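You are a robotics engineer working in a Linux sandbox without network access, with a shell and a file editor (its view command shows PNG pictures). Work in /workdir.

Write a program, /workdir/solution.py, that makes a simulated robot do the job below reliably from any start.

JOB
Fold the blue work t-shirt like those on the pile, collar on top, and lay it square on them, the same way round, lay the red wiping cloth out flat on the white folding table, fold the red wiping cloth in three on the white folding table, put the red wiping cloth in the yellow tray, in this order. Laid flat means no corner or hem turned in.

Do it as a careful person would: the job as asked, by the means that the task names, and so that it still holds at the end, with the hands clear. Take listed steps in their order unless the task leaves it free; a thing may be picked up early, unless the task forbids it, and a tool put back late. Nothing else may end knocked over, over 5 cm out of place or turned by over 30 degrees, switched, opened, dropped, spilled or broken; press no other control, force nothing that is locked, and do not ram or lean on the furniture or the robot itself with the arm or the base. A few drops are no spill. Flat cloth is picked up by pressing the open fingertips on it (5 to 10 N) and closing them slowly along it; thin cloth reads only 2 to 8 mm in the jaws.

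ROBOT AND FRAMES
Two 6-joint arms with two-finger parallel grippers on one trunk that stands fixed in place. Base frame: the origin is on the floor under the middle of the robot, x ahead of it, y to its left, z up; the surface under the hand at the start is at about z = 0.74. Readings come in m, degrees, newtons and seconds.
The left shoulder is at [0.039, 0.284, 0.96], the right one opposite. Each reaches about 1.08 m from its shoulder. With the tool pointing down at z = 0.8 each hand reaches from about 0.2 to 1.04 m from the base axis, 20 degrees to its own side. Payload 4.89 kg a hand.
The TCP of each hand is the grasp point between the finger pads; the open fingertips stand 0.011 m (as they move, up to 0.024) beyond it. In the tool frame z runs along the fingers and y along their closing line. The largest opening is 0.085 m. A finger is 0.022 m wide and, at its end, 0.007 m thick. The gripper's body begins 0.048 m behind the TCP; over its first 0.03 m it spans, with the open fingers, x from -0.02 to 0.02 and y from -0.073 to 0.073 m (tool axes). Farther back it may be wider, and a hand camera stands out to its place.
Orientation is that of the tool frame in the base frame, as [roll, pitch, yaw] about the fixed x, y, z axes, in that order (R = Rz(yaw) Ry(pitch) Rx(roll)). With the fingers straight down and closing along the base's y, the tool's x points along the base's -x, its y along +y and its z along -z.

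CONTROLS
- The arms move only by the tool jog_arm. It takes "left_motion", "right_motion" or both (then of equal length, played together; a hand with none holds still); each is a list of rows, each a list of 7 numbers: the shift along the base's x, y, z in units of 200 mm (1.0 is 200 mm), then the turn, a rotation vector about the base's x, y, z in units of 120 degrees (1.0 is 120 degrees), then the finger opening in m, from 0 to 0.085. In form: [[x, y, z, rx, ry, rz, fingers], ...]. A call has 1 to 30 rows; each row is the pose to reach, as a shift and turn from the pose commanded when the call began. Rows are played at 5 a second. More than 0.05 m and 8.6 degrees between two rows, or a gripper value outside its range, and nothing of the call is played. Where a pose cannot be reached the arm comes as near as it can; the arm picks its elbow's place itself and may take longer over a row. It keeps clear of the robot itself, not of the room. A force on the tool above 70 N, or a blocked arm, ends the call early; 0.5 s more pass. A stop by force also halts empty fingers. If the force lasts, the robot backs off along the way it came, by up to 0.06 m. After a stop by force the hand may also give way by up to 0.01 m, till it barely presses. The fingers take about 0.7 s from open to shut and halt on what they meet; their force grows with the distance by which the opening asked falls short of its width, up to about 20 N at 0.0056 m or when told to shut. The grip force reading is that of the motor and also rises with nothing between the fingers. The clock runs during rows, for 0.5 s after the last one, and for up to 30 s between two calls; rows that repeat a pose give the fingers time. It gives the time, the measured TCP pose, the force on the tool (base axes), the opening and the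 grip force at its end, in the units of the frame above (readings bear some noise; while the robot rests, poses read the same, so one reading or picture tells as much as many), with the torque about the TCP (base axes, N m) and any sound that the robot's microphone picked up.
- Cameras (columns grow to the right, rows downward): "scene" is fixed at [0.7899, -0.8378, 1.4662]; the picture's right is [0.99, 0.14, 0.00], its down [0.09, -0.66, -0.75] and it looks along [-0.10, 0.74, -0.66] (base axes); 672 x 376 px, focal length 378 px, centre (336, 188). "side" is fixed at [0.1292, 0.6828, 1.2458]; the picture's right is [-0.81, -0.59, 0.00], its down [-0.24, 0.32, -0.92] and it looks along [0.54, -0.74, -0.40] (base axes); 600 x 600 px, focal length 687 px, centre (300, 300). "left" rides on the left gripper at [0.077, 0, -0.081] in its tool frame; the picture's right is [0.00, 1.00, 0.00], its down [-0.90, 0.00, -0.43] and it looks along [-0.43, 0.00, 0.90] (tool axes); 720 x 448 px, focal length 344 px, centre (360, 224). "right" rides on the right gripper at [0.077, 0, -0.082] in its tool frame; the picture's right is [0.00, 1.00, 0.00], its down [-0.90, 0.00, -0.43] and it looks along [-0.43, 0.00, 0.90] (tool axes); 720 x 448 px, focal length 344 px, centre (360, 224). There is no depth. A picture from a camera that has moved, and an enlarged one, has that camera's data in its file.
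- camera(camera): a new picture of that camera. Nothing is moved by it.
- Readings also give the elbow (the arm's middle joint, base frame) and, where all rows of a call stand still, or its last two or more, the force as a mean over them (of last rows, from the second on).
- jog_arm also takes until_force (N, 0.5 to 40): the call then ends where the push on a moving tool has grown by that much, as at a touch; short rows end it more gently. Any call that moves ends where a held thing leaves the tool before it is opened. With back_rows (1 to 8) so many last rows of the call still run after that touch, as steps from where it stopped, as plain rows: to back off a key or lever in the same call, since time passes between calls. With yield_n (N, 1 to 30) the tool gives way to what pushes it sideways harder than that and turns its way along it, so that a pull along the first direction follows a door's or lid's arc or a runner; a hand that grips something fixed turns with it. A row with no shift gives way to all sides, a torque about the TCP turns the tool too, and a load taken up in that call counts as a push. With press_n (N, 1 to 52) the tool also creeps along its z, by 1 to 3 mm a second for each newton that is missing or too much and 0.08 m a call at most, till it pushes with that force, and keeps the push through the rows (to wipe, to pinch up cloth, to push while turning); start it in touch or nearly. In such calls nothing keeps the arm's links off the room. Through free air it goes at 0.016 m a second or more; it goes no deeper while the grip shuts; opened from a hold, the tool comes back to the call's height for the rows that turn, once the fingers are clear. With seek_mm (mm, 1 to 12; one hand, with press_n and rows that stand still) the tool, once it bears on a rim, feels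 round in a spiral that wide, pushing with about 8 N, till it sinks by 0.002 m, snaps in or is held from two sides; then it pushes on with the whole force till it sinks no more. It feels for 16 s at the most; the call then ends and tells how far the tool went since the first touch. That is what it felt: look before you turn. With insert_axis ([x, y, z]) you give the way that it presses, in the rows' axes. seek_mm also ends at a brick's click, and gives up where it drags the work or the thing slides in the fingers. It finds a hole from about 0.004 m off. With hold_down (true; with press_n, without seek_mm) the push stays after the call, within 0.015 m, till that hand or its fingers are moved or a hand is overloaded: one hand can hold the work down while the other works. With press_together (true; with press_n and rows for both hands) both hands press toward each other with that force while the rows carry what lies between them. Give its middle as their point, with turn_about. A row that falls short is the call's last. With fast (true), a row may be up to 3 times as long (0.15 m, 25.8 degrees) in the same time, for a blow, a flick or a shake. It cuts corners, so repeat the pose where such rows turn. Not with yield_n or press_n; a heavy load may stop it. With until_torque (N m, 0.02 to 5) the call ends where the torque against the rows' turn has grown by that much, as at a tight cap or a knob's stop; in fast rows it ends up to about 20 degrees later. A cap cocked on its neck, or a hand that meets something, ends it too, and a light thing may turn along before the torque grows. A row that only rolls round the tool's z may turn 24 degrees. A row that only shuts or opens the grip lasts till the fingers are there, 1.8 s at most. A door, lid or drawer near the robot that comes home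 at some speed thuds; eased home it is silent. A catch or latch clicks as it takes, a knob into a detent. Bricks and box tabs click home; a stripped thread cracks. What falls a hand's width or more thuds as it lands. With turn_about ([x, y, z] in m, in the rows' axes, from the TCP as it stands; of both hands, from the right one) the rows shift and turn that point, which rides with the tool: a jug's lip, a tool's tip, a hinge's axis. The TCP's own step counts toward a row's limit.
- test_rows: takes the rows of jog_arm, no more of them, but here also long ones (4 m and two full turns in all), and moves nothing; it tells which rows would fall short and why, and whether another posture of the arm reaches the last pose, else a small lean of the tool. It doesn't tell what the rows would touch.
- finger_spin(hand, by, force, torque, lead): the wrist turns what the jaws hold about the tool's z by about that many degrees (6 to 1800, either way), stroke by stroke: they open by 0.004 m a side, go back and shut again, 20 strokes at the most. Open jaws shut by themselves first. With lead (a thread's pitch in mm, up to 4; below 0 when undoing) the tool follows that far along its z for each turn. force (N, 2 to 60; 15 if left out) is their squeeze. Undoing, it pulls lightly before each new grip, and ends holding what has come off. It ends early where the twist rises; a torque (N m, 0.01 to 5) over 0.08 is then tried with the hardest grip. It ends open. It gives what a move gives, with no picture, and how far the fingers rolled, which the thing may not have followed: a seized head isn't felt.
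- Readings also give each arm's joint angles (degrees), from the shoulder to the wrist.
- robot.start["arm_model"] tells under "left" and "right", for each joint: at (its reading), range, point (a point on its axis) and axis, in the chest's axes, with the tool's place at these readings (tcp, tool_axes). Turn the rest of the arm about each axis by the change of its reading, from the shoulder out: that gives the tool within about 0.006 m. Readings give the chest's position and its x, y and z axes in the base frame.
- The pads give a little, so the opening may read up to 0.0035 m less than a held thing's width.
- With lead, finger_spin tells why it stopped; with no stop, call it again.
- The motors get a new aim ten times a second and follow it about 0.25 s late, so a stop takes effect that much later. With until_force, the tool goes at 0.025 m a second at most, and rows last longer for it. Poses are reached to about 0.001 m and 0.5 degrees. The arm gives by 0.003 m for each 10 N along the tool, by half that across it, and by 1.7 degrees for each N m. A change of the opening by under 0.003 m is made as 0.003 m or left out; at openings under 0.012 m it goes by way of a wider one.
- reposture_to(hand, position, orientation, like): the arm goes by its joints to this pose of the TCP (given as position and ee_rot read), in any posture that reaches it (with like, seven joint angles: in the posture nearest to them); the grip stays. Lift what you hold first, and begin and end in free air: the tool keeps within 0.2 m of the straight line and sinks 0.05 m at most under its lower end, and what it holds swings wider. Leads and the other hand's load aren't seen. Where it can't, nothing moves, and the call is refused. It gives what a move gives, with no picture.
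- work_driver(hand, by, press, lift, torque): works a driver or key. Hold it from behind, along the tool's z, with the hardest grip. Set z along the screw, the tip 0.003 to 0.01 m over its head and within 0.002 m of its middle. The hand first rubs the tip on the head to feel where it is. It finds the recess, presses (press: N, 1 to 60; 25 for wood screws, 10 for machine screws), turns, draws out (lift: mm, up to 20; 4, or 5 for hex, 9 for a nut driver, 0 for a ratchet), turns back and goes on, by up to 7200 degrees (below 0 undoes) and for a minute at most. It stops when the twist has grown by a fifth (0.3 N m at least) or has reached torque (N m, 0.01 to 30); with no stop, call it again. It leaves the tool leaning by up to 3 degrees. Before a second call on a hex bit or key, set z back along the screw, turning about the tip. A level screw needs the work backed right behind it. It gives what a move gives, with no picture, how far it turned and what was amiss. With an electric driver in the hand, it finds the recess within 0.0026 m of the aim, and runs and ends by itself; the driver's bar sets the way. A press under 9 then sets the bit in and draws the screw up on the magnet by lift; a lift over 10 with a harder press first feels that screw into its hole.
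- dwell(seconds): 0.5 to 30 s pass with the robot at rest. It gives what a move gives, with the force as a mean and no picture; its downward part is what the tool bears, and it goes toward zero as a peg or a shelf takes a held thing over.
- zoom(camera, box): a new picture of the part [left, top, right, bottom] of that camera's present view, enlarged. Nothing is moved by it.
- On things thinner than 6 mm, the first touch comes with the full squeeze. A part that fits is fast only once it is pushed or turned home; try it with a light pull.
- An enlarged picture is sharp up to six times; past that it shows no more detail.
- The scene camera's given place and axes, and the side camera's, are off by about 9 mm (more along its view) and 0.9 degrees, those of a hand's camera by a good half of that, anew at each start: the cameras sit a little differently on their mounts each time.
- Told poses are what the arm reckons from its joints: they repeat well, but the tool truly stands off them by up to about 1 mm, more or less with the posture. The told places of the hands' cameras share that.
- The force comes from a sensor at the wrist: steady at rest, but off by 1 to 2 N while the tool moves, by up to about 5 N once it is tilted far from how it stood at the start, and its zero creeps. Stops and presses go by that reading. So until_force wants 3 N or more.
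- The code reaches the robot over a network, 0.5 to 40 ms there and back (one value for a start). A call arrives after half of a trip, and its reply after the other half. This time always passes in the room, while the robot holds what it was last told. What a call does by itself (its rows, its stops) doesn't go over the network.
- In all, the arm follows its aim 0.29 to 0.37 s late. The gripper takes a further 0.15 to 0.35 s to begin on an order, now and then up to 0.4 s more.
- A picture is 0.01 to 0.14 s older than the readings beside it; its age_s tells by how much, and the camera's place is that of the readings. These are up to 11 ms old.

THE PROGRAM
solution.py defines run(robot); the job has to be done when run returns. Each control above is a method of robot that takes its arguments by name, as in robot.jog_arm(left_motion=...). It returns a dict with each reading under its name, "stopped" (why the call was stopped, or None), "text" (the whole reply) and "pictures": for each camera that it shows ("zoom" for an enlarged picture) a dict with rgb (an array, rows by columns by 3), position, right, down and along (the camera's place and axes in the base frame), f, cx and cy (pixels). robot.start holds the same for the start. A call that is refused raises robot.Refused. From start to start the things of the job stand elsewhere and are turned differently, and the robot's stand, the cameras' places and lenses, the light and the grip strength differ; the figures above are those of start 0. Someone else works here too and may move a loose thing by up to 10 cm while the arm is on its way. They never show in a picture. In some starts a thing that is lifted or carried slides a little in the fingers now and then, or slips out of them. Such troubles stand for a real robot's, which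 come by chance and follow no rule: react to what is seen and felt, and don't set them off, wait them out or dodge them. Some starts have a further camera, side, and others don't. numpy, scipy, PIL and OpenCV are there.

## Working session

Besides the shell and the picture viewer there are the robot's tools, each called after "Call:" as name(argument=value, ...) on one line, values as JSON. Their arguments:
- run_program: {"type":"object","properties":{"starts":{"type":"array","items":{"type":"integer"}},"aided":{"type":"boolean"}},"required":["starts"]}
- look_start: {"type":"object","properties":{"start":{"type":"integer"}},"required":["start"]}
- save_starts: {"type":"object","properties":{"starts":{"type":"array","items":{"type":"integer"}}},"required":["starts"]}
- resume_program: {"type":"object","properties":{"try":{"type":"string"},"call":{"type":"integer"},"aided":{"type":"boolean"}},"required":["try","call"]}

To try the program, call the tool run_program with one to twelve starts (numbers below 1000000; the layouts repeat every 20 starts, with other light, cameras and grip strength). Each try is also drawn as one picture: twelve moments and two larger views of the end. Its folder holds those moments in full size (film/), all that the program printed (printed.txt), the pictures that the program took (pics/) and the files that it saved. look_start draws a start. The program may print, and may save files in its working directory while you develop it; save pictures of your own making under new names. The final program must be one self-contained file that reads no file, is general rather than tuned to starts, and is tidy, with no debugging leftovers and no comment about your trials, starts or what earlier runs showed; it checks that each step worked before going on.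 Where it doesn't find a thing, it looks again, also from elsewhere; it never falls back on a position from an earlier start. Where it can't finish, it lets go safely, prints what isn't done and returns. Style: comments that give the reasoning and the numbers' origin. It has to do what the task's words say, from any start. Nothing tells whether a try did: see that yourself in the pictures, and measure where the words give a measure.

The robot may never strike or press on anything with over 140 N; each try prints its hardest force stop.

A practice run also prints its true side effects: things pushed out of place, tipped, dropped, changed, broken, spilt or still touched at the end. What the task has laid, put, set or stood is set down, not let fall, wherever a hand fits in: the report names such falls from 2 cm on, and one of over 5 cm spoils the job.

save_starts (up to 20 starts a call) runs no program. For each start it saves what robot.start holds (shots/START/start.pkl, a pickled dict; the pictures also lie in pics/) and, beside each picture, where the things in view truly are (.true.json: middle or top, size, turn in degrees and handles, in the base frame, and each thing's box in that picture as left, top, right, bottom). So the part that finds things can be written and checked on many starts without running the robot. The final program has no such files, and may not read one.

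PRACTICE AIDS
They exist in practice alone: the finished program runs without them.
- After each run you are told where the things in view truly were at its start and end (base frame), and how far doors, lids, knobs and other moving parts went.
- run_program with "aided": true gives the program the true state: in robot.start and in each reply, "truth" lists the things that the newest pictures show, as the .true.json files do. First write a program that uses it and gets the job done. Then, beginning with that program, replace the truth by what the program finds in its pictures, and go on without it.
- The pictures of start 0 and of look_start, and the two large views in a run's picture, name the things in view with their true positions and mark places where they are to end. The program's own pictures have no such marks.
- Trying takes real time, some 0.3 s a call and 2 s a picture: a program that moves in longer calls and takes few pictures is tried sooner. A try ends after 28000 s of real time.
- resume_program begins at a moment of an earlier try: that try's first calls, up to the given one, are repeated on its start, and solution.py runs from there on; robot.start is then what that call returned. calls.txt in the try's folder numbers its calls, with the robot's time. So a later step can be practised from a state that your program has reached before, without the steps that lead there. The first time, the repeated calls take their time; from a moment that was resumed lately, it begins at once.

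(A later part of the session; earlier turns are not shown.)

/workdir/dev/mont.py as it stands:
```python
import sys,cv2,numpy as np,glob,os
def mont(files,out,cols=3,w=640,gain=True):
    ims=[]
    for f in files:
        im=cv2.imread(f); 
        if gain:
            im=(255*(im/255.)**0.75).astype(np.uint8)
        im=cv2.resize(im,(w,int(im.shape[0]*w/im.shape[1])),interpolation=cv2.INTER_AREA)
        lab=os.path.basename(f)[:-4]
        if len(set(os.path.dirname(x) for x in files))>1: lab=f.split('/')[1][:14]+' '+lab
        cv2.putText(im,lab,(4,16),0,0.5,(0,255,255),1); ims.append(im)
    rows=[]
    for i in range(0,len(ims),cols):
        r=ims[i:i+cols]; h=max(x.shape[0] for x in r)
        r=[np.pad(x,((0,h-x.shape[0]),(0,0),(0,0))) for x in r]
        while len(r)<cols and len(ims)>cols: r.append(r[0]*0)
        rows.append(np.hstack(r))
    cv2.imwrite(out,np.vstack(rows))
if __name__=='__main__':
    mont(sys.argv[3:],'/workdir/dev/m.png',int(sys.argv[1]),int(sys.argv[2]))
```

```bash
cd /workdir; cat dev/src/e_tray.py dev/src/f_run.py dev/src/z_dev.py; echo ------; cat dev/e11.py; echo -----; cat dev/e12.py; echo ----; cat dev/e3.py
```

```text
def abreast(frame, u, half, up, gap=None, tilt=0.0, lean=0.0):
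    """Both hands on the cross line at u, `half` to either side of the axis, closing along u.

    With `gap` the open fingertips are at the height `up`. With `tilt` the hands lean toward +u,
    the fingertips trailing; with `lean` they lean apart.
    """
    swing = Rotation.from_rotvec(tilt * np.r_[frame.v, 0], degrees=True)
    poses = {hand: Pose(at(frame.place(u, side * half), up), swing * tool(frame.yaw - 90, side * lean))
             for hand, side in SIDES.items()}
    return poses if gap is None else {hand: touching(pose.tip, pose.turn, gap) for hand, pose in poses.items()}


def fold_in_three(arms, box):
    """Folds the flat cloth like a Z: its far third is carried over the middle one onto the near one."""
    frame, half = box.frame, box.width / 2 - 0.042
    third = (box.length + 2 * FRINGE) / 3
    arms.pinch_from_above(**abreast(frame, box.length / 2 - (box.length + box.width) / 6 - 0.001, half, 0.005, 0.05))
    # The pinched line swings round the lower crease. It is 0.024 m short of a third away from it,
    # since that much of the middle layer is inside the fingers; leaning, they lay this ridge down too.
    crease, radius = -third / 2 + 0.008, third - 0.024
    arc = ((0.7, 0.5 * radius, 0), (0, 0.85 * radius, -12), (-0.7, 0.6 * radius, -23), (-1, 0.018, -35))
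    arms.follow(*[abreast(frame, crease + ahead * radius, half + 0.001, up, tilt=tilt) for ahead, up, tilt in arc],
                step=0.02)
    out = {hand: arms.tip(hand) - 0.04 * arms.turn(hand).apply(UP) for hand in HANDS}
    arms.move(**{hand: [Pose(gap=0.035)] * 3 + [Pose(out[hand]), Pose(out[hand] + 0.08 * UP)] for hand in HANDS})


def is_third(strip, flat, least_fill):
    """Whether the strip is rectangular, as long as the flat cloth was wide and about a third as deep."""
    depth, width = sorted(strip.box[1:])
    return fill(strip) > least_fill and abs(width - flat.width) < 0.025 and 0.29 < depth / flat.length < 0.45


def look_at_tray(eyes, near):
    """The tray's rim as a rectangle whose length points ahead or to the left."""
    box = fit_box(eyes.find("yellow", near, TRAY_RIM, "the tray")[0], 45, 90)
    if box.length < box.width:
        box = Box(Frame(box.frame.origin, box.frame.yaw + 90), box.width, box.length)
    box = box._replace(frame=Frame(box.frame.origin, (box.frame.yaw + 45) % 180 - 45))
    note('tray', box.frame.origin, box.frame.yaw, box.length, box.width, say=True)  # DEV
    return box


def slide_tray(arms, eyes, tray, goal):
    """Takes the tray by the middle of a long wall and slides it to `goal`. Returns it as it is seen then."""
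    for _ in range(4):
        shift = goal - tray.frame.origin
        if np.linalg.norm(shift) < 0.02:
            return tray
        # The narrow opening keeps the inner finger off a cloth in the tray.
        grip = touching(at(tray.frame.place(0, tray.width / 2 - 0.002), TRAY_RIM / 2), tool(tray.frame.yaw), 0.026)
        arms.move(right=from_above(grip))
        arms.move(feel=dict(until_force=5), right=grip)
        if arms.tip("right")[2] < grip.tip[2] + 0.004:
            arms.move(right=[Pose(gap=0), Pose()])
        if arms.holds("right"):
            with suppress(Interrupted):
                arms.move(step=0.025, right=[Pose(arms.tip("right") + np.r_[shift, 0]), Pose()])
        arms.move(right=[Pose(gap=0.026), Pose(), Pose(arms.tip("right") + 0.1 * UP)])
        tray = look_at_tray(eyes, tray.frame.origin + arms.tip("right")[:2] - grip.tip[:2])
    raise Unfinished("the tray can't be slid")


def dock_for(tray, strip):
    """Where both hands reach into the tray: to the strip's right if the tray points ahead, else beyond the strip."""
    clear = 0.03 + sum(abs(box.frame.u) * box.length / 2 + abs(box.frame.v) * box.width / 2 for box in (tray, strip))
    if tray.frame.yaw < 45:
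        return np.array([min(tray.frame.origin[0], 0.68), strip.frame.origin[1] - clear[1]])
    return np.array([strip.frame.origin[0] + clear[0], -0.1])


def lay_in_tray(arms, strip, tray):
    """Lifts the strip by its far edge, lets it hang and draws it out along the tray's floor."""
    frame, half = strip.frame, strip.width / 2 - 0.04
    depth = strip.length + 2 * FRINGE
    # The outer finger stands on the table and pushes the lower crease up with the top layer. Three
    # layers doubled read over 7 mm; with less, the lower ones would fall out.
    for gap in (0.065, 0.072, 0.08):
        edge = depth / 2 + 0.006 - gap / 2
        grips = abreast(frame, edge, half, 0.008, gap, tilt=2)
        arms.pinch_from_above(**grips)
        note('gaps', arms.gap('left'), arms.gap('right'), say=True)  # DEV
        if min(map(arms.gap, HANDS)) > 0.007 or gap == 0.08:
            break
        arms.follow(*[abreast(frame, edge + 0.015 * share, half, 0.012, gap * share) for share in (0.3, 0.6, 1)],
                    abreast(frame, edge, half, 0.04, gap))
    turned = tray.frame.yaw < 45
    goal = Frame(tray.frame.origin, tray.frame.yaw + (90 if turned else -90))
    goal = Frame(goal.place(-0.016, 0), goal.yaw)   # the ridge in the fingers unfolds by that much

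    def station(place, u, up, gap=None):
        # One behind the other, the hands lean apart to let the arms pass.
        return abreast(place, u, half + 0.001, up, gap, lean=8 * turned)

    way = [Frame(frame.origin + share * (goal.origin - frame.origin), frame.yaw + share * (goal.yaw - frame.yaw))
           for share in (0.25, 0.5, 0.75, 1)]
    start, hanging = -depth / 2 + 0.015, depth + 0.006 - gap + TRAY_FLOOR
    arms.follow(station(frame, edge - 0.02, 0.04), station(frame, -0.03, depth + 0.04),
                *[station(place, start, depth + TRAY_RIM + 0.02) for place in way], step=0.03)
    arms.follow(station(goal, start, hanging + 0.02), station(goal, start + 0.025, hanging - 0.005),
                station(goal, edge - 0.01, 0.03 + TRAY_FLOOR), station(goal, edge, 0.012 + TRAY_FLOOR), step=0.02)
    # The fingers ease outward as they open, just above the floor, so that the ridge spreads again.
    arms.follow(*[station(goal, edge + 0.015 * share, 0.012 + TRAY_FLOOR, gap * share)
                  for share in np.linspace(0.25, 1, 6)])
    arms.follow(*[{hand: Pose(arms.tip(hand) + up * UP) for hand in HANDS} for up in (0.02, 0.1)])


def is_inside(cloth, tray):
    u, v = tray.frame.local(MAP[cloth.mask])
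    return abs(u).max() < tray.length / 2 and abs(v).max() < tray.width / 2


def put_in_tray(arms, eyes, strip, tray, spot):
    """Only both hands keep the fold, and the left one can't reach the tray: so it is slid near, then back."""
    tray = look_at_tray(eyes, tray.frame.origin)
    home = tray.frame.origin
    tray = slide_tray(arms, eyes, tray, dock_for(tray, strip))
    try:
        lay_in_tray(arms, look_at_cloth(eyes, strip.frame.origin).box, tray)
    except Interrupted as trouble:
        note('trouble', trouble, say=True)  # DEV
        arms.let_go()
    arms.move(left=rest("left", spot))
    return slide_tray(arms, eyes, look_at_tray(eyes, tray.frame.origin), home)


def tidy_cloth(arms, eyes, cloth_near, tray_near, spot, done):
    """Lays the cloth flat, folds it and puts it in the tray; starts over where the fold doesn't come out or last."""
    tray = look_at_tray(eyes, tray_near)
    cloth = look_at_cloth(eyes, cloth_near)
    for tries_left in (3, 2, 1, 0):
        flat = flatten_cloth(arms, eyes, cloth, spot).box
        done.add(LAY_FLAT)
        try:
            fold_in_three(arms, flat)
        except Interrupted as trouble:
            note('trouble', trouble, say=True)  # DEV
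            arms.let_go()
        arms.move(left=rest("left", spot))
        cloth = look_at_cloth(eyes, flat.frame.place(-flat.length / 3, 0))
        if not is_third(cloth, flat, 0.945 if tries_left > 1 else 0.9):
            continue
        done.add(FOLD_CLOTH)
        tray = put_in_tray(arms, eyes, cloth.box, tray, spot)
        cloth = look_at_cloth(eyes, tray.frame.origin)
        if is_inside(cloth, tray) and (is_third(cloth, flat, 0.82) or not tries_left):
            done.add(INTO_TRAY)
            return


# ---------------------------------------------------------------------------- the job

def first_guess(eyes, views, colour, otherwise):
    found = patches(opened(eyes.chart(views, colour, 0.02)[0], 0.01), 0.008)
    return MAP[found[0]].mean(axis=0) if found else otherwise


def run(robot):
    arms = Arms(robot)
    eyes = Eyes(arms)
    done = set()
    try:
        views = survey(eyes)
        shirt = fold_shirt(arms, eyes, views)
        note('errors', repr({h: list(map(float, e.round(5))) for h, e in eyes.error.items()}))  # DEV
        done.add(FOLD_SHIRT)
        # Where the shirt's body lay, the table is free now; both hands work best straight ahead.
        spot = np.array([max(0.55, shirt.origin[0] - 0.232), np.clip(0, shirt.origin[1] - 0.15, shirt.origin[1] + 0.05)])
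        tidy_cloth(arms, eyes, first_guess(eyes, views, "red", spot), first_guess(eyes, views, "yellow", spot), spot, done)
    except (Unfinished, Interrupted, robot.Refused) as trouble:
        print("Stopped:", trouble)
        import traceback; print(' | '.join('%s:%d' % (x.name, x.lineno) for x in traceback.extract_tb(trouble.__traceback__)[1:]))  # DEV
        note('errors', repr({h: list(map(float, e.round(5))) for h, e in eyes.error.items()}))  # DEV
        with suppress(Interrupted, robot.Refused):
            arms.let_go()
    for step in STEPS:
        if step not in done:
            print("Not done:", step)


import time as _time
_T = [_time.time()]
def note(*a, say=False):
    s = ' '.join(np.array2string(np.asarray(x), precision=3, suppress_small=True) if isinstance(x, (np.ndarray, float)) else str(x) for x in a)
    with open('log.txt', 'a') as f:
        print(s, file=f)
    if say and not P.get("quiet"):
        print(s)
def trace(arms, part, feel):
    r = arms.reading; t = _time.time()
    extra = r['text'].split('chest axes')[1].split('\n', 1)[1:]
    note('%5.1f real %3.0f rows %2d' % (r['clock'], t - _T[0], len(next(iter(part.values()))) - 1),
         *['%s %s err %.3f F %s gap %.4f' % (h[0], arms.tip(h).round(3), np.linalg.norm(arms.tip(h) - p[-1].tip), r[h + '_wrist_force'], r[h + '_finger_gap']) for h, p in part.items()],
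         feel or '', r['stopped'] or '', extra or '')
    _T[0] = t
P = dict(quiet=True)
_last = {}
def tell(reply):
    for t in reply.get('truth') or []:
        if t['name'] in ('blue work t-shirt', 'red wiping cloth') or 'folded' in t['name'] or t['name'] == 'yellow tray':
            k = t['name'] + (str(t['centre'][2] > 0.76) if 'folded' in t['name'] else '')
            s = ' '.join('%s %s' % (n, t[n]) for n in ('centre', 'yaw', 'own_corners', 'corners', 'neck', 'top_z', 'lies_open') if n in t)
            if _last.get(k) != s:
                _last[k] = s; note('   TRUTH', t['name'][:9], s)
def variant():
    import os
    for k in range(100):
        try: os.mkdir('/workdir/dev/var/%d' % k); return k
        except FileExistsError: pass
def load_errors(eyes, run=None):
    import glob, os
    start = os.getcwd().split('_')[-1]
    for d in sorted(glob.glob("/workdir/runs/*_%s" % start), reverse=True):
        try:
            e = eval([l for l in open(d + '/log.txt') if l.startswith('errors')][-1][7:])
            if any(e['left']): eyes.error = {h: np.array(x) for h, x in e.items()}; return
        except Exception: pass
    print('no calibration')
def shove(arms):
    t = [t for t in arms.robot.start['truth'] if t['name'] == 'blue work t-shirt'][0]['centre']
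    tx, ty = t[0] - 0.013, t[1] + 0.002
    g = touching(at((tx, ty), 0.006), tool(-45), 0.06)
    arms.move(left=from_above(g), right=RIGHT_REST); arms.pinch(left=g)
    x = min(tx + 0.2, 0.82)
    arms.move(left=[Pose(at((tx, ty + 0.1), 0.42), tool(0, 30)), Pose(at((x, ty + 0.4), 0.42), tool(0, 40)), Pose(at((x, ty + 0.4), 0.1), tool(0, 10)), Pose(gap=OPEN), Pose(), Pose(), Pose(at((0.55, ty + 0.3), 0.25), tool())])
    return tx, ty
def guarded(f):
    def run(robot):
        arms = Arms(robot); eyes = Eyes(arms)
        try: f(arms, eyes)
        except Exception as e:
            import traceback; print(' | '.join('%s:%d' % (x.name, x.lineno) for x in traceback.extract_tb(e.__traceback__)[1:]), repr(e))
        note('errors', repr({h: list(map(float, e.round(5))) for h, e in eyes.error.items()}))
    return run
------

def brush(arms, box, end, h):
    ways = {}
    for hand, side in SIDES.items():
        corner = box.frame.place(end * box.length / 2, side * box.width / 2)
        out = (end * box.frame.u + side * box.frame.v) / np.sqrt(2)
        turn = tool((bearing(out) + 180) % 180 - 90)
        a, b = at(corner - 0.075 * out, h), at(corner + 0.06 * out, h)
        ways[hand] = [Pose(a + 0.03 * UP, turn, 0.0), Pose(a), Pose(b), Pose(b + 0.05 * UP)]
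    arms.move(**{k: [w[0]._replace(tip=w[0].tip + 0.06 * UP), w[0]] for k, w in ways.items()})
    arms.move(step=0.015, **{k: w[1:3] for k, w in ways.items()})
    arms.move(**{k: w[3] for k, w in ways.items()})
@guarded
def run(arms, eyes):
    load_errors(eyes); P['quiet'] = False
    h = (0.0035, 0.002)[variant() % 2]
    spot = np.array([0.55, 0.06])
    cloth = look_at_cloth(eyes, np.array([0.49, 0.07]))
    for end in (-1, -1, 1):
        brush(arms, cloth.box, end, h)
        arms.move(left=rest('left', spot))
        cloth = look_at_cloth(eyes, cloth.box.frame.origin)
-----

@guarded
def run(arms, eyes):
    global NIP
    k = variant() % 4; note('variant', k)
    NIP = (0.06, 0.042, 0.08, 0.06)[k]; P['squeegee'] = k == 3
    load_errors(eyes)
    tx, ty = shove(arms)
    spot = np.array([max(0.55, tx - 0.067), np.clip(0, ty - 0.15, ty + 0.05)])
    cloth = look_at_cloth(eyes, np.array([tx - 0.12, ty - 0.37]))
    cloth = flatten_cloth(arms, eyes, cloth, spot)
    note('trouble FLAT')
    trailing = 1
    for _ in range(4):
        pair = best_hem(cloth, cloth.box.frame.origin + [0.14 * trailing, 0])
        trailing, turn = take_hem(arms, *pair)
        lay_out(arms, spot, trailing, turn)
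        arms.move(left=rest("left", spot)); cloth = look_at_cloth(eyes, spot - [0.05 * trailing, 0])
        note('smooth')
        near = cloth.box.frame.origin + smooth_out(arms, *best_hem(cloth, cloth.box.frame.origin + [0.14 * trailing, 0]))
        arms.move(left=rest("left", spot)); cloth = look_at_cloth(eyes, near)
----
@guarded
def run(arms, eyes):
    load_errors(eyes)
    tx,ty=shove(arms)
    spot = np.array([max(0.55,tx-0.115), np.clip(0,ty-0.15,ty+0.05)])
    done = set()
    tidy_cloth(arms, eyes, np.array([tx-0.12, ty-0.37]), np.array([tx+0.16, ty-0.53]), spot, done)
    print(len(done))
```

```bash
cd /workdir; ls runs | tail -30; tail -25 runs/063_start107/calls.txt | cut -c1-200; tail -30 runs/063_start107/log.txt | cut -c1-250; ls dev/var; tail -30 solution.py | head -12
```

```text
060_start20
060_start21
060_start22
060_start23
061_start24
061_start25
061_start26
061_start27
061_start28
061_start29
061_start30
061_start31
061_start32
061_start33
061_start34
061_start35
062_start107
063_start107
064_start0
064_start1
064_start10
064_start11
064_start12
064_start2
064_start3
064_start4
064_start6
064_start7
064_start8
064_start9
171 398.5 s camera
172 401.9 s jog_arm
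173 402.9 s jog_arm
174 410.0 s jog_arm
175 412.2 s jog_arm
176 413.4 s jog_arm
177 416.9 s jog_arm
178 419.9 s jog_arm
179 422.4 s jog_arm
180 425.0 s jog_arm
181 425.1 s camera
182 426.6 s jog_arm
183 426.6 s camera
184 429.7 s jog_arm
185 429.7 s camera
186 429.8 s zoom
187 431.6 s jog_arm
188 431.6 s camera
189 431.7 s zoom
190 433.6 s jog_arm
191 433.6 s camera
192 433.6 s zoom
193 435.5 s jog_arm
194 435.5 s camera
195 435.6 s zoom
398.5 real   1 rows  3 r [0.529 0.059 1.163] err 0.001 F [-0.3, 0.0, 0.7] gap 0.0833   
   TRUTH blue work centre [0.41, 0.642, 0.792] own_corners [[0.548, 0.712, 0.787], [0.558, 0.646, 0.792], [0.48, 0.693, 0.797], [0.485, 0.61, 0.803]] corners [[0.244, 0.759, 0.807], [0.269, 0.505, 0.794], [0.582, 0.516, 0.794], [0.536, 0.786, 0.796]]
   TRUTH red wipin centre [0.56, 0.029, 0.742] own_corners [[0.679, -0.128, 0.741], [0.705, 0.12, 0.741], [0.468, 0.18, 0.741], [0.454, -0.061, 0.741]] corners [[0.436, -0.077, 0.748], [0.679, -0.128, 0.741], [0.707, 0.138, 0.741], [0.453, 0.184, 0.7
   TRUTH folded bl centre [0.427, 0.642, 0.769] yaw -84.0
   TRUTH folded bl centre [0.432, 0.646, 0.75] yaw -86.0
cloth [0.565 0.028] area 0.0699 box -10. 0.275 0.266 fill 0.956 shade 0.87 corners 1.0 1.5 3.0 3.4
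pairs 5.2/2.9 4.7/-1.4
401.9 real   3 rows 11 l [0.69  0.116 0.774] err 0.000 F [-0.4, -0.6, 0.6] gap 0.0598 r [ 0.652 -0.098  0.774] err 0.001 F [-0.3, 0.3, -0.4] gap 0.0598   
402.9 real   1 rows  2 l [0.69  0.116 0.744] err 0.000 F [0.3, -0.6, 0.4] gap 0.0598 r [ 0.652 -0.097  0.744] err 0.000 F [-0.2, 0.3, -0.2] gap 0.0598   
410.0 real  21 rows  3 l [0.69  0.116 0.744] err 0.001 F [0.5, 0.4, 5.8] gap 0.0027 r [ 0.652 -0.096  0.744] err 0.001 F [-1.8, 0.6, 8.0] gap 0.0027 {'press_n': 7, 'insert_axis': [0, 0, -1]}  
412.2 real   7 rows  8 l [0.72  0.168 1.046] err 0.004 F [1.5, 1.6, -1.2] gap 0.0027 r [ 0.719 -0.048  1.046] err 0.004 F [-0.2, -0.1, -0.3] gap 0.0027   
413.4 real   3 rows  4 l [0.719 0.171 1.046] err 0.139 F [1.8, -0.8, -1.1] gap 0.0027 r [ 0.72  -0.053  1.047] err 0.137 F [-0.8, 1.8, 0.0] gap 0.0024 {'until_force': 4} stopped in row 1 (left hand): the force on the tool changed by as much as was as
apart 0.216 body 1.
416.9 real  11 rows 14 l [0.397 0.168 0.755] err 0.005 F [2.7, -0.4, 1.7] gap 0.0027 r [ 0.395 -0.048  0.75 ] err 0.000 F [-0.4, 0.2, 0.3] gap 0.0024   
419.9 real   8 rows  7 l [0.395 0.168 0.85 ] err 0.005 F [0.0, 0.2, -0.5] gap 0.0609 r [ 0.395 -0.048  0.85 ] err 0.000 F [-1.0, 0.8, 0.1] gap 0.0595   
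422.4 real   3 rows  9 l [0.5  0.5  0.99] err 0.001 F [0.6, 0.5, -0.5] gap 0.0853   
425.0 real   2 rows 10 r [0.542 0.053 1.167] err 0.000 F [-0.4, -0.2, -0.5] gap 0.0853   
   TRUTH red wipin centre [0.476, 0.068, 0.742] own_corners [[0.408, -0.069, 0.746], [0.377, 0.181, 0.743], [0.6, 0.211, 0.741], [0.619, -0.044, 0.742]] corners [[0.344, 0.188, 0.741], [0.372, -0.073, 0.741], [0.619, -0.044, 0.742], [0.6, 0.211, 0.74
426.6 real   3 rows  3 r [0.498 0.083 1.163] err 0.000 F [0.3, 0.5, 0.2] gap 0.0853   
cloth [0.486 0.069] area 0.0660 box 5.5 0.257 0.265 fill 0.969 shade 0.91 corners 0.7 1.0 1.6 3.1
429.7 real   4 rows 11 r [0.662 0.011 0.788] err 0.000 F [-0.6, 0.2, 0.0] gap 0.0853   
   TRUTH yellow tr centre [0.755, -0.295, 0.755] yaw -90.0
431.6 real   3 rows  6 r [0.642 0.215 0.788] err 0.001 F [-0.4, 0.0, 0.1] gap 0.0853   
433.6 real   3 rows  6 r [0.427 0.194 0.788] err 0.000 F [0.2, 0.2, 0.1] gap 0.0853   
435.5 real   3 rows  6 r [ 0.446 -0.01   0.788] err 0.000 F [-0.1, 0.1, 0.2] gap 0.0853   
errors {'left': [-0.0036, -0.00782, 0.00083, -0.00479, 0.00446, 0.01528], 'right': [0.00275, -0.00624, 0.0047, 0.00676, -0.00153, 0.00331]}
def guarded(f):
    def run(robot):
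        arms = Arms(robot); eyes = Eyes(arms)
        try: f(arms, eyes)
        except Exception as e:
            import traceback; print(' | '.join('%s:%d' % (x.name, x.lineno) for x in traceback.extract_tb(e.__traceback__)[1:]), repr(e))
        note('errors', repr({h: list(map(float, e.round(5))) for h, e in eyes.error.items()}))
    return run

def brush(arms, box, end, h):
    ways = {}
    for hand, side in SIDES.items():
```

Call:
resume_program(try="063_start107", call=183, aided=true)

```text
start 107: the program ran to its end; ended at 468 s after 20 calls; force stops 0; side effects: none; picture: runs/065_start107/film.png
truly, at the start (base frame, m): blue work t-shirt middle [0.618, 0.21, 0.742], its own corners (two of the hem, then the upper outer ends) [[0.251, 0.459, 0.742], [0.251, -0.039, 0.742], [0.8, -0.152, 0.741], [0.8, 0.572, 0.741]], the middle of its top edge [0.932, 0.21, 0.742], 100% lying open; red wiping cloth middle [0.482, -0.16, 0.757], its own corners [[0.422, -0.105, 0.741], [0.376, -0.196, 0.741], [0.614, -0.207, 0.773], [0.478, -0.05, 0.741]], 33% lying open; white folding table top [0.605, 0.212, 0.74], turned 90.0 degrees; wiper tray top [0.755, -0.295, 0.744], turned -90.0 degrees; yellow tray middle [0.755, -0.295, 0.755], turned -90.0 degrees
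truly, at the end (base frame, m): blue work t-shirt middle [0.41, 0.642, 0.792], its own corners (two of the hem, then the upper outer ends) [[0.548, 0.712, 0.787], [0.558, 0.646, 0.792], [0.48, 0.693, 0.797], [0.485, 0.61, 0.803]], the middle of its top edge [0.576, 0.659, 0.781], 27% lying open; red wiping cloth middle [0.466, 0.05, 0.741], its own corners [[0.398, -0.091, 0.745], [0.37, 0.174, 0.743], [0.589, 0.196, 0.741], [0.617, -0.065, 0.743]], 89% lying open; white folding table top [0.605, 0.212, 0.74], turned 90.0 degrees; wiper tray top [0.755, -0.295, 0.744], turned -90.0 degrees; folded blue t-shirt middle [0.427, 0.642, 0.769], turned -84.0 degrees; folded blue t-shirt middle [0.432, 0.646, 0.75], turned -86.0 degrees
cloth [0.486 0.069] area 0.0662 box 5.5 0.257 0.266 fill 0.969 shade 0.91 corners 0.8 1.4 1.6 3.4
cloth [0.474 0.053] area 0.0664 box 5.5 0.258 0.266 fill 0.968 shade 0.92 corners 0.5 0.7 1.4 3.3
cloth [0.474 0.054] area 0.0666 box 5.5 0.259 0.266 fill 0.968 shade 0.92 corners 0.6 0.8 1.2 3.6
cloth [0.477 0.052] area 0.0672 box 5.75 0.259 0.266 fill 0.975 shade 0.93 corners 0.2 0.7 1.3 1.8
```

```bash
cd /workdir; cut -c1-260 runs/065_start107/log.txt; ls runs/065_start107/pics | head -30; python3 dev/mont.py 2 720 $(ls runs/065_start107/pics/*right.png | tail -4)
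```

```text
427.6 real  58 rows  2 r [0.501 0.083 1.163] err 0.000 F [-0.4, -0.3, 0.3] gap 0.0853   
   TRUTH blue work centre [0.41, 0.642, 0.792] own_corners [[0.548, 0.712, 0.787], [0.558, 0.646, 0.792], [0.48, 0.693, 0.797], [0.485, 0.61, 0.803]] corners [[0.244, 0.759, 0.807], [0.269, 0.505, 0.794], [0.582, 0.516, 0.794], [0.536, 0.786, 0.796]] neck [0.5
   TRUTH red wipin centre [0.476, 0.068, 0.742] own_corners [[0.408, -0.069, 0.746], [0.377, 0.181, 0.743], [0.6, 0.211, 0.741], [0.619, -0.044, 0.742]] corners [[0.344, 0.188, 0.741], [0.372, -0.073, 0.741], [0.619, -0.044, 0.742], [0.6, 0.211, 0.741]] top_z 
   TRUTH folded bl centre [0.427, 0.642, 0.769] yaw -84.0
   TRUTH folded bl centre [0.432, 0.646, 0.75] yaw -86.0
cloth [0.486 0.069] area 0.0662 box 5.5 0.257 0.266 fill 0.969 shade 0.91 corners 0.8 1.4 1.6 3.4
431.5 real   5 rows 14 l [0.403 0.141 0.774] err 0.000 F [0.4, -0.4, 0.0] gap 0.0000 r [ 0.419 -0.017  0.774] err 0.000 F [-0.2, 0.4, 0.0] gap 0.0000   
434.5 real   7 rows 12 l [0.3   0.227 0.744] err 0.000 F [0.2, 0.1, -0.3] gap 0.0000 r [ 0.333 -0.122  0.744] err 0.000 F [0.2, 0.3, -0.2] gap 0.0000   
435.6 real   1 rows  2 l [0.3   0.227 0.793] err 0.001 F [0.2, 0.6, -0.8] gap 0.0000 r [ 0.333 -0.122  0.793] err 0.001 F [-0.2, 0.2, -0.1] gap 0.0000   
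438.6 real   3 rows 12 l [0.5  0.4  0.99] err 0.000 F [0.2, 0.4, -0.1] gap 0.0847   
441.7 real   3 rows 12 r [0.499 0.084 1.164] err 0.001 F [-0.2, -0.8, 0.1] gap 0.0847   
   TRUTH red wipin centre [0.464, 0.052, 0.741] own_corners [[0.394, -0.089, 0.745], [0.367, 0.175, 0.743], [0.586, 0.197, 0.741], [0.609, -0.057, 0.742]] corners [[0.333, 0.173, 0.741], [0.358, -0.091, 0.741], [0.609, -0.057, 0.742], [0.586, 0.197, 0.741]] to
cloth [0.474 0.053] area 0.0664 box 5.5 0.258 0.266 fill 0.968 shade 0.92 corners 0.5 0.7 1.4 3.3
445.5 real   6 rows 14 l [0.391 0.125 0.774] err 0.000 F [0.4, 0.6, 0.5] gap 0.0000 r [ 0.406 -0.034  0.773] err 0.001 F [-0.1, 0.2, 0.2] gap 0.0000   
448.5 real   7 rows 12 l [0.287 0.211 0.744] err 0.001 F [0.8, -0.1, -0.1] gap 0.0000 r [ 0.321 -0.137  0.744] err 0.001 F [-0.1, 0.3, 0.1] gap 0.0000   
449.6 real   1 rows  2 l [0.286 0.211 0.793] err 0.001 F [0.2, 0.1, -0.2] gap 0.0000 r [ 0.32  -0.138  0.793] err 0.001 F [-0.4, 0.0, -0.4] gap 0.0000   
452.6 real   2 rows 12 l [0.5   0.4   0.989] err 0.001 F [0.2, 0.4, -0.1] gap 0.0847   
455.7 real   2 rows 12 r [0.497 0.079 1.161] err 0.000 F [-0.1, 0.0, 0.1] gap 0.0847   
   TRUTH red wipin centre [0.463, 0.053, 0.741] own_corners [[0.394, -0.089, 0.745], [0.368, 0.176, 0.743], [0.586, 0.197, 0.741], [0.609, -0.057, 0.742]] corners [[0.333, 0.174, 0.741], [0.359, -0.091, 0.741], [0.609, -0.057, 0.742], [0.586, 0.197, 0.741]] to
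cloth [0.474 0.054] area 0.0666 box 5.5 0.259 0.266 fill 0.968 shade 0.92 corners 0.6 0.8 1.2 3.6
458.7 real   3 rows 10 l [0.543 0.14  0.774] err 0.001 F [0.6, 0.1, 0.1] gap 0.0000 r [ 0.558 -0.018  0.774] err 0.001 F [0.1, 0.2, 0.2] gap 0.0000   
461.9 real   5 rows 13 l [0.628 0.245 0.743] err 0.001 F [0.4, 0.4, 0.0] gap 0.0000 r [ 0.662 -0.104  0.742] err 0.001 F [-0.1, 0.5, 0.2] gap 0.0000   
463.0 real   1 rows  2 l [0.629 0.245 0.794] err 0.001 F [0.6, 0.7, -0.7] gap 0.0000 r [ 0.662 -0.104  0.794] err 0.001 F [-0.1, 0.5, -0.3] gap 0.0000   
465.2 real   2 rows  7 l [0.5  0.4  0.99] err 0.000 F [0.6, 0.1, -0.7] gap 0.0853   
468.1 real   2 rows 11 r [0.497 0.079 1.161] err 0.000 F [-0.2, 0.5, 0.5] gap 0.0853   
   TRUTH red wipin centre [0.466, 0.05, 0.741] own_corners [[0.398, -0.091, 0.745], [0.37, 0.174, 0.743], [0.589, 0.196, 0.741], [0.617, -0.065, 0.743]] corners [[0.335, 0.172, 0.741], [0.362, -0.093, 0.741], [0.617, -0.065, 0.743], [0.589, 0.196, 0.741]] top_
cloth [0.477 0.052] area 0.0672 box 5.75 0.259 0.266 fill 0.975 shade 0.93 corners 0.2 0.7 1.3 1.8
errors {'left': [-0.0036, -0.00782, 0.00083, -0.00479, 0.00446, 0.01528], 'right': [0.00275, -0.00624, 0.0047, 0.00676, -0.00153, 0.00331]}
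225_right.json
225_right.png
227_right.json
227_right.png
233_right.json
233_right.png
240_right.json
240_right.png
246_right.json
246_right.png
```

View /workdir/dev/m.png

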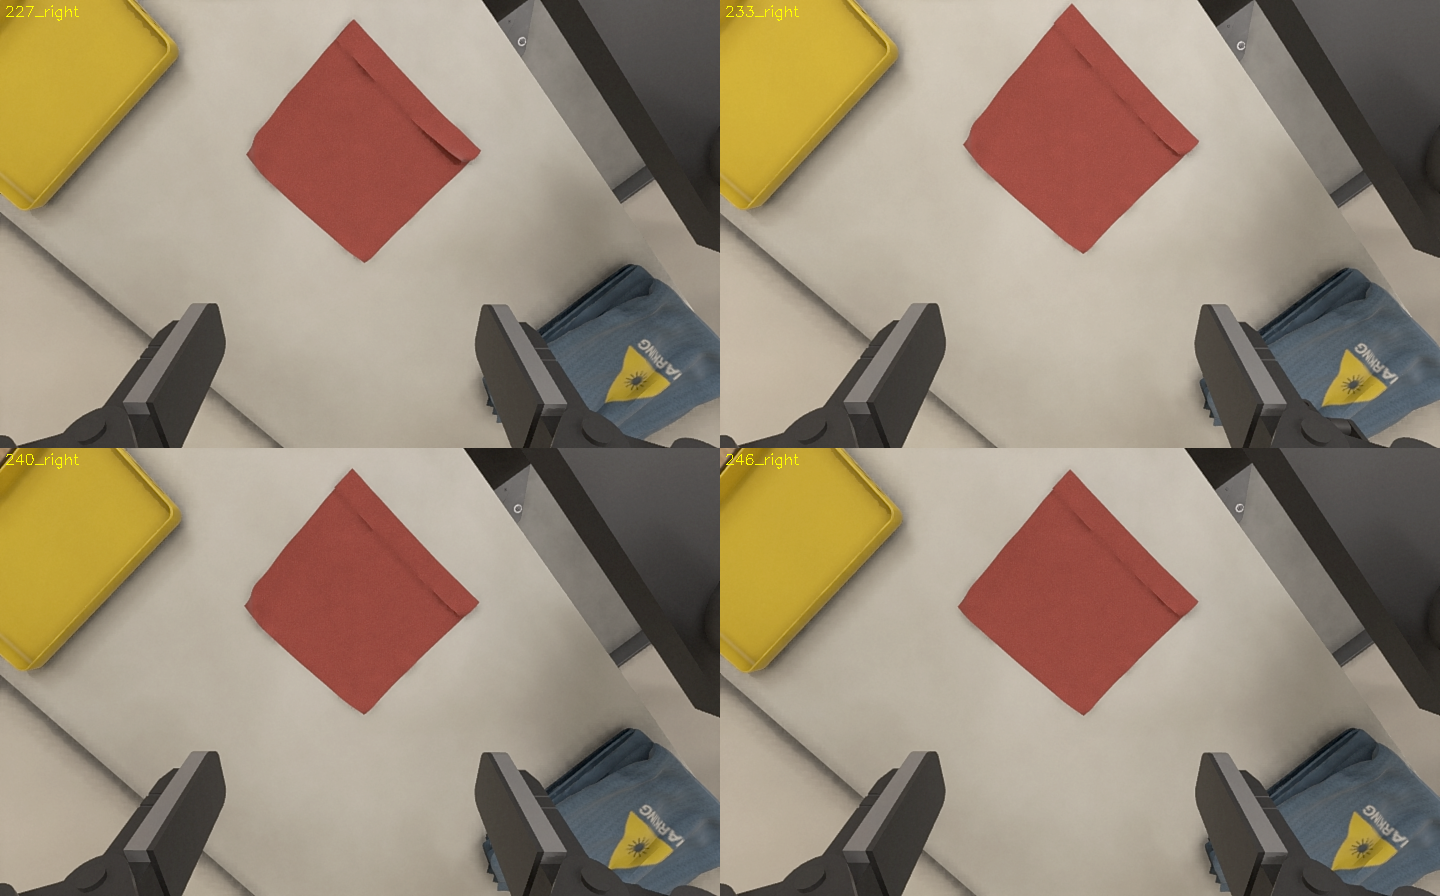

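```bash
cd /workdir; cat dev/cl.py; python3 dev/cl.py runs/064_start* | cut -c1-900
```

```text
import sys,re
for d in sys.argv[1:]:
    out=[]; op=''
    for l in open(d+'/log.txt'):
        if 'TRUTH red' in l: op=re.findall(r'lies_open ([\d.]+)',l); op=op[0] if op else ''
        m=re.match(r'cloth .*area 0\.0(\d+) box \S+ (\S+) (\S+) fill (\S+) shade (\S+) corners ?(.*)',l)
        if m:
            c=m[6].split(); out.append('%s'%m[1]+('/%d'%round(100*float(m[5]))+('c%s'%c[3] if len(c)>3 else 'c-') if int(m[1])>660 else '')+('f%d'%round(100*float(m[4])) if 200<int(m[1])<300 and max(float(m[2]),float(m[3]))>0.25 else '')+('(%s)'%op if op and int(m[1])>660 else ''))
        elif l.startswith('apart'): out.append('L'+('+' if l.split()[3][0]!='-' else '-')+l.split()[1][2:])
        elif l.startswith('smooth'): out.append('S')
        elif l.startswith('flip'): out.append('F')
        elif l.startswith('variant'): out.append('v'+l.split()[1])
        elif l.startswith('trouble'): out.append('!'+l[8:30].strip()+'!')
        elif l.startswith('gaps'): out.append('g'+'/'.join(str(round(1000*float(x))) for x in l.split()[1:]))
    print(d.split('/')[-1][4:],*out)
start0 v3 247 L-199 639 S !stopped in row 2 (left! 639 L+188 380 L-207 597 L+185 681/95c4.0(0.89) S 742/91c3.4(0.95) L-216 732/95c3.4(0.96) S 747/95c4.4(0.97) L+218 707/95c4.8(0.92) S 759/94c5.3(1.0) !stopped in row 1 (left! 133 090 !no second corner could! 146 242f73 L-208 239f64 L-246 255f66
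start1 v2 248 L-178 431 L+192 617 S 733/94c1.3(0.96) !FLAT! L-223 660 S 756/92c1.4(0.97) L+219 614 S 754/90c1.5(0.99) L-212 669/88c3.5(0.89) S 764/91c1.6(1.0) L+213 616 S 730/94c3.8(0.97)
start10 v2 241 332 L-234 645 L+216 647 S 729/92c2.3(0.97) L-233 677/75c1.1(0.89) S 709/91c1.0(0.95) !FLAT! L-214 604 S 665/93c1.3(0.87) L+214 644 S 758/95c1.5(1.0) L-221 671/78c1.5(0.88) S 711/93c1.0(0.95) L+214 603 S 709/94c1.8(0.95)
start11 v3 249 !stopped in row 1 (righ! 182 245 L+195 328 L-322 264f54 L-346 264f62 304 301 L+284 417 L-26 680/82c5.0(0.89) S 740/84c4.3(0.97) L-254 752/83c2.6(0.98) S 755/89c3.1(0.98) L+231 695/87c5.0(0.9) S 755/90c4.3(0.96) L-256 690/83c3.2(0.89) S 756/89c4.6(0.98) L+239 737/90c3.4(0.96)
start12 v1 244 516 L+256 690/95c4.0(0.9) S 761/95c2.8(1.0) L-255 740/93c3.1(0.97) S 757/94c2.5(0.99) !a pinch stayed empty! 748/93c2.4(0.98) L+261 !stopped in row 14 (rig! 757/95c3.4(0.99) L-247 688/83c3.6(0.88) S 757/94c4.7(0.99) L+251 741/92c4.7(0.95) S 763/96c4.6(1.0) L+252 742/91c4.8(0.97) S 765/95c4.6(1.0) !stopped in row 12 (lef!
start2 v0 242 347 339 L-183 466 !stopped in row 25 (lef! 275f81 L+227 307 L-233 702/86c6.4(0.92) S 743/93c1.3(0.98) !FLAT! L-24 693/90c4.8(0.92) S 745/92c2.4(0.96) L+25 710/89c1.9(0.93) S 747/94c1.8(0.99) L-244 681/90c4.3(0.9) S 743/92c1.9(0.98) L+246 651 S 755/94c2.2(1.0)
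start3 v2 245 534 L+187 506 L-226 603 S 687/84c2.4(0.89) L+218 645 S 746/88c4.1(0.98) L-252 662/78c5.3(0.85) S 764/92c2.0(1.0) !FLAT! L-239 639 S 753/91c-(0.98) L+252 649 S 756/93c1.8(0.98) L-238 675/90c3.2(0.89) S 753/93c1.5(0.97) L+26 568 S 749/93c2.9(0.98)
start4 v0 243 357 L-206 739/95c1.0(0.97) !FLAT! L-205 731/91c1.5(0.95) S 759/94c2.2(1.0) L+22 696/82c1.7(0.91) S 756/95c1.7(0.99) L-216 718/94c4.6(0.94) S 756/94c0.9(1.0) L+223 667/80c3.6(0.88) S 763/94c3.5(1.0)
start6 v1 236 318 326 !no second corner could! 339 !a pinch stayed empty! 338 !a pinch stayed empty! 340 !a pinch stayed empty! 348 !a pinch stayed empty! 355 !a pinch stayed empty! 359 !a pinch stayed empty! 361 !a pinch stayed empty! 359 !a pinch stayed empty! 360 !a pinch stayed empty! 367 !a pinch stayed empty! 370 L-23 655 S 711/86c3.4(0.94) !a pinch stayed empty! 707/85c3.5(0.94)
start7 v3 244 346 344 L-182 531 S !stopped in row 2 (left! 531 L+217 679/81c1.5(0.9) S 760/95c1.3(0.99) !FLAT! L-216 748/95c3.7(0.99) S 765/96c2.4(1.0) L+22 763/95c1.8(1.0) S 766/96c1.0(1.0) L-213 704/94c7.0(0.92) S 770/96c2.6(0.99) L+215 760/95c1.9(0.99) S 768/96c1.6(1.0)
start8 v1 245 !stopped in row 5 (left! 265 L+287 506 !a pinch stayed empty! 541 !a pinch stayed empty! 570 !a pinch stayed empty! 577 !a pinch stayed empty! 587 !a pinch stayed empty! 580 !a pinch stayed empty! 587 !a pinch stayed empty! 601 !a pinch stayed empty! 603 !a pinch stayed empty! 606 L-252 737/91c6.0(0.95) S 756/94c4.0(1.0) !a pinch stayed empty! 747/91c6.9(0.98)
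start9 v0 247 L-2 696/87c6.1(0.91) S 735/92c1.8(0.96) L+195 637 S 755/94c1.8(1.0) !FLAT! L-231 704/92c1.8(0.92) S 760/94c1.4(1.0) L+22 694/81c1.2(0.88) S 764/94c3.8(1.0) L-217 678/70c5.3(0.89) S 765/94c3.9(1.0) L+215 687/82c1.9(0.9) S 766/95c4.3(1.0)
```

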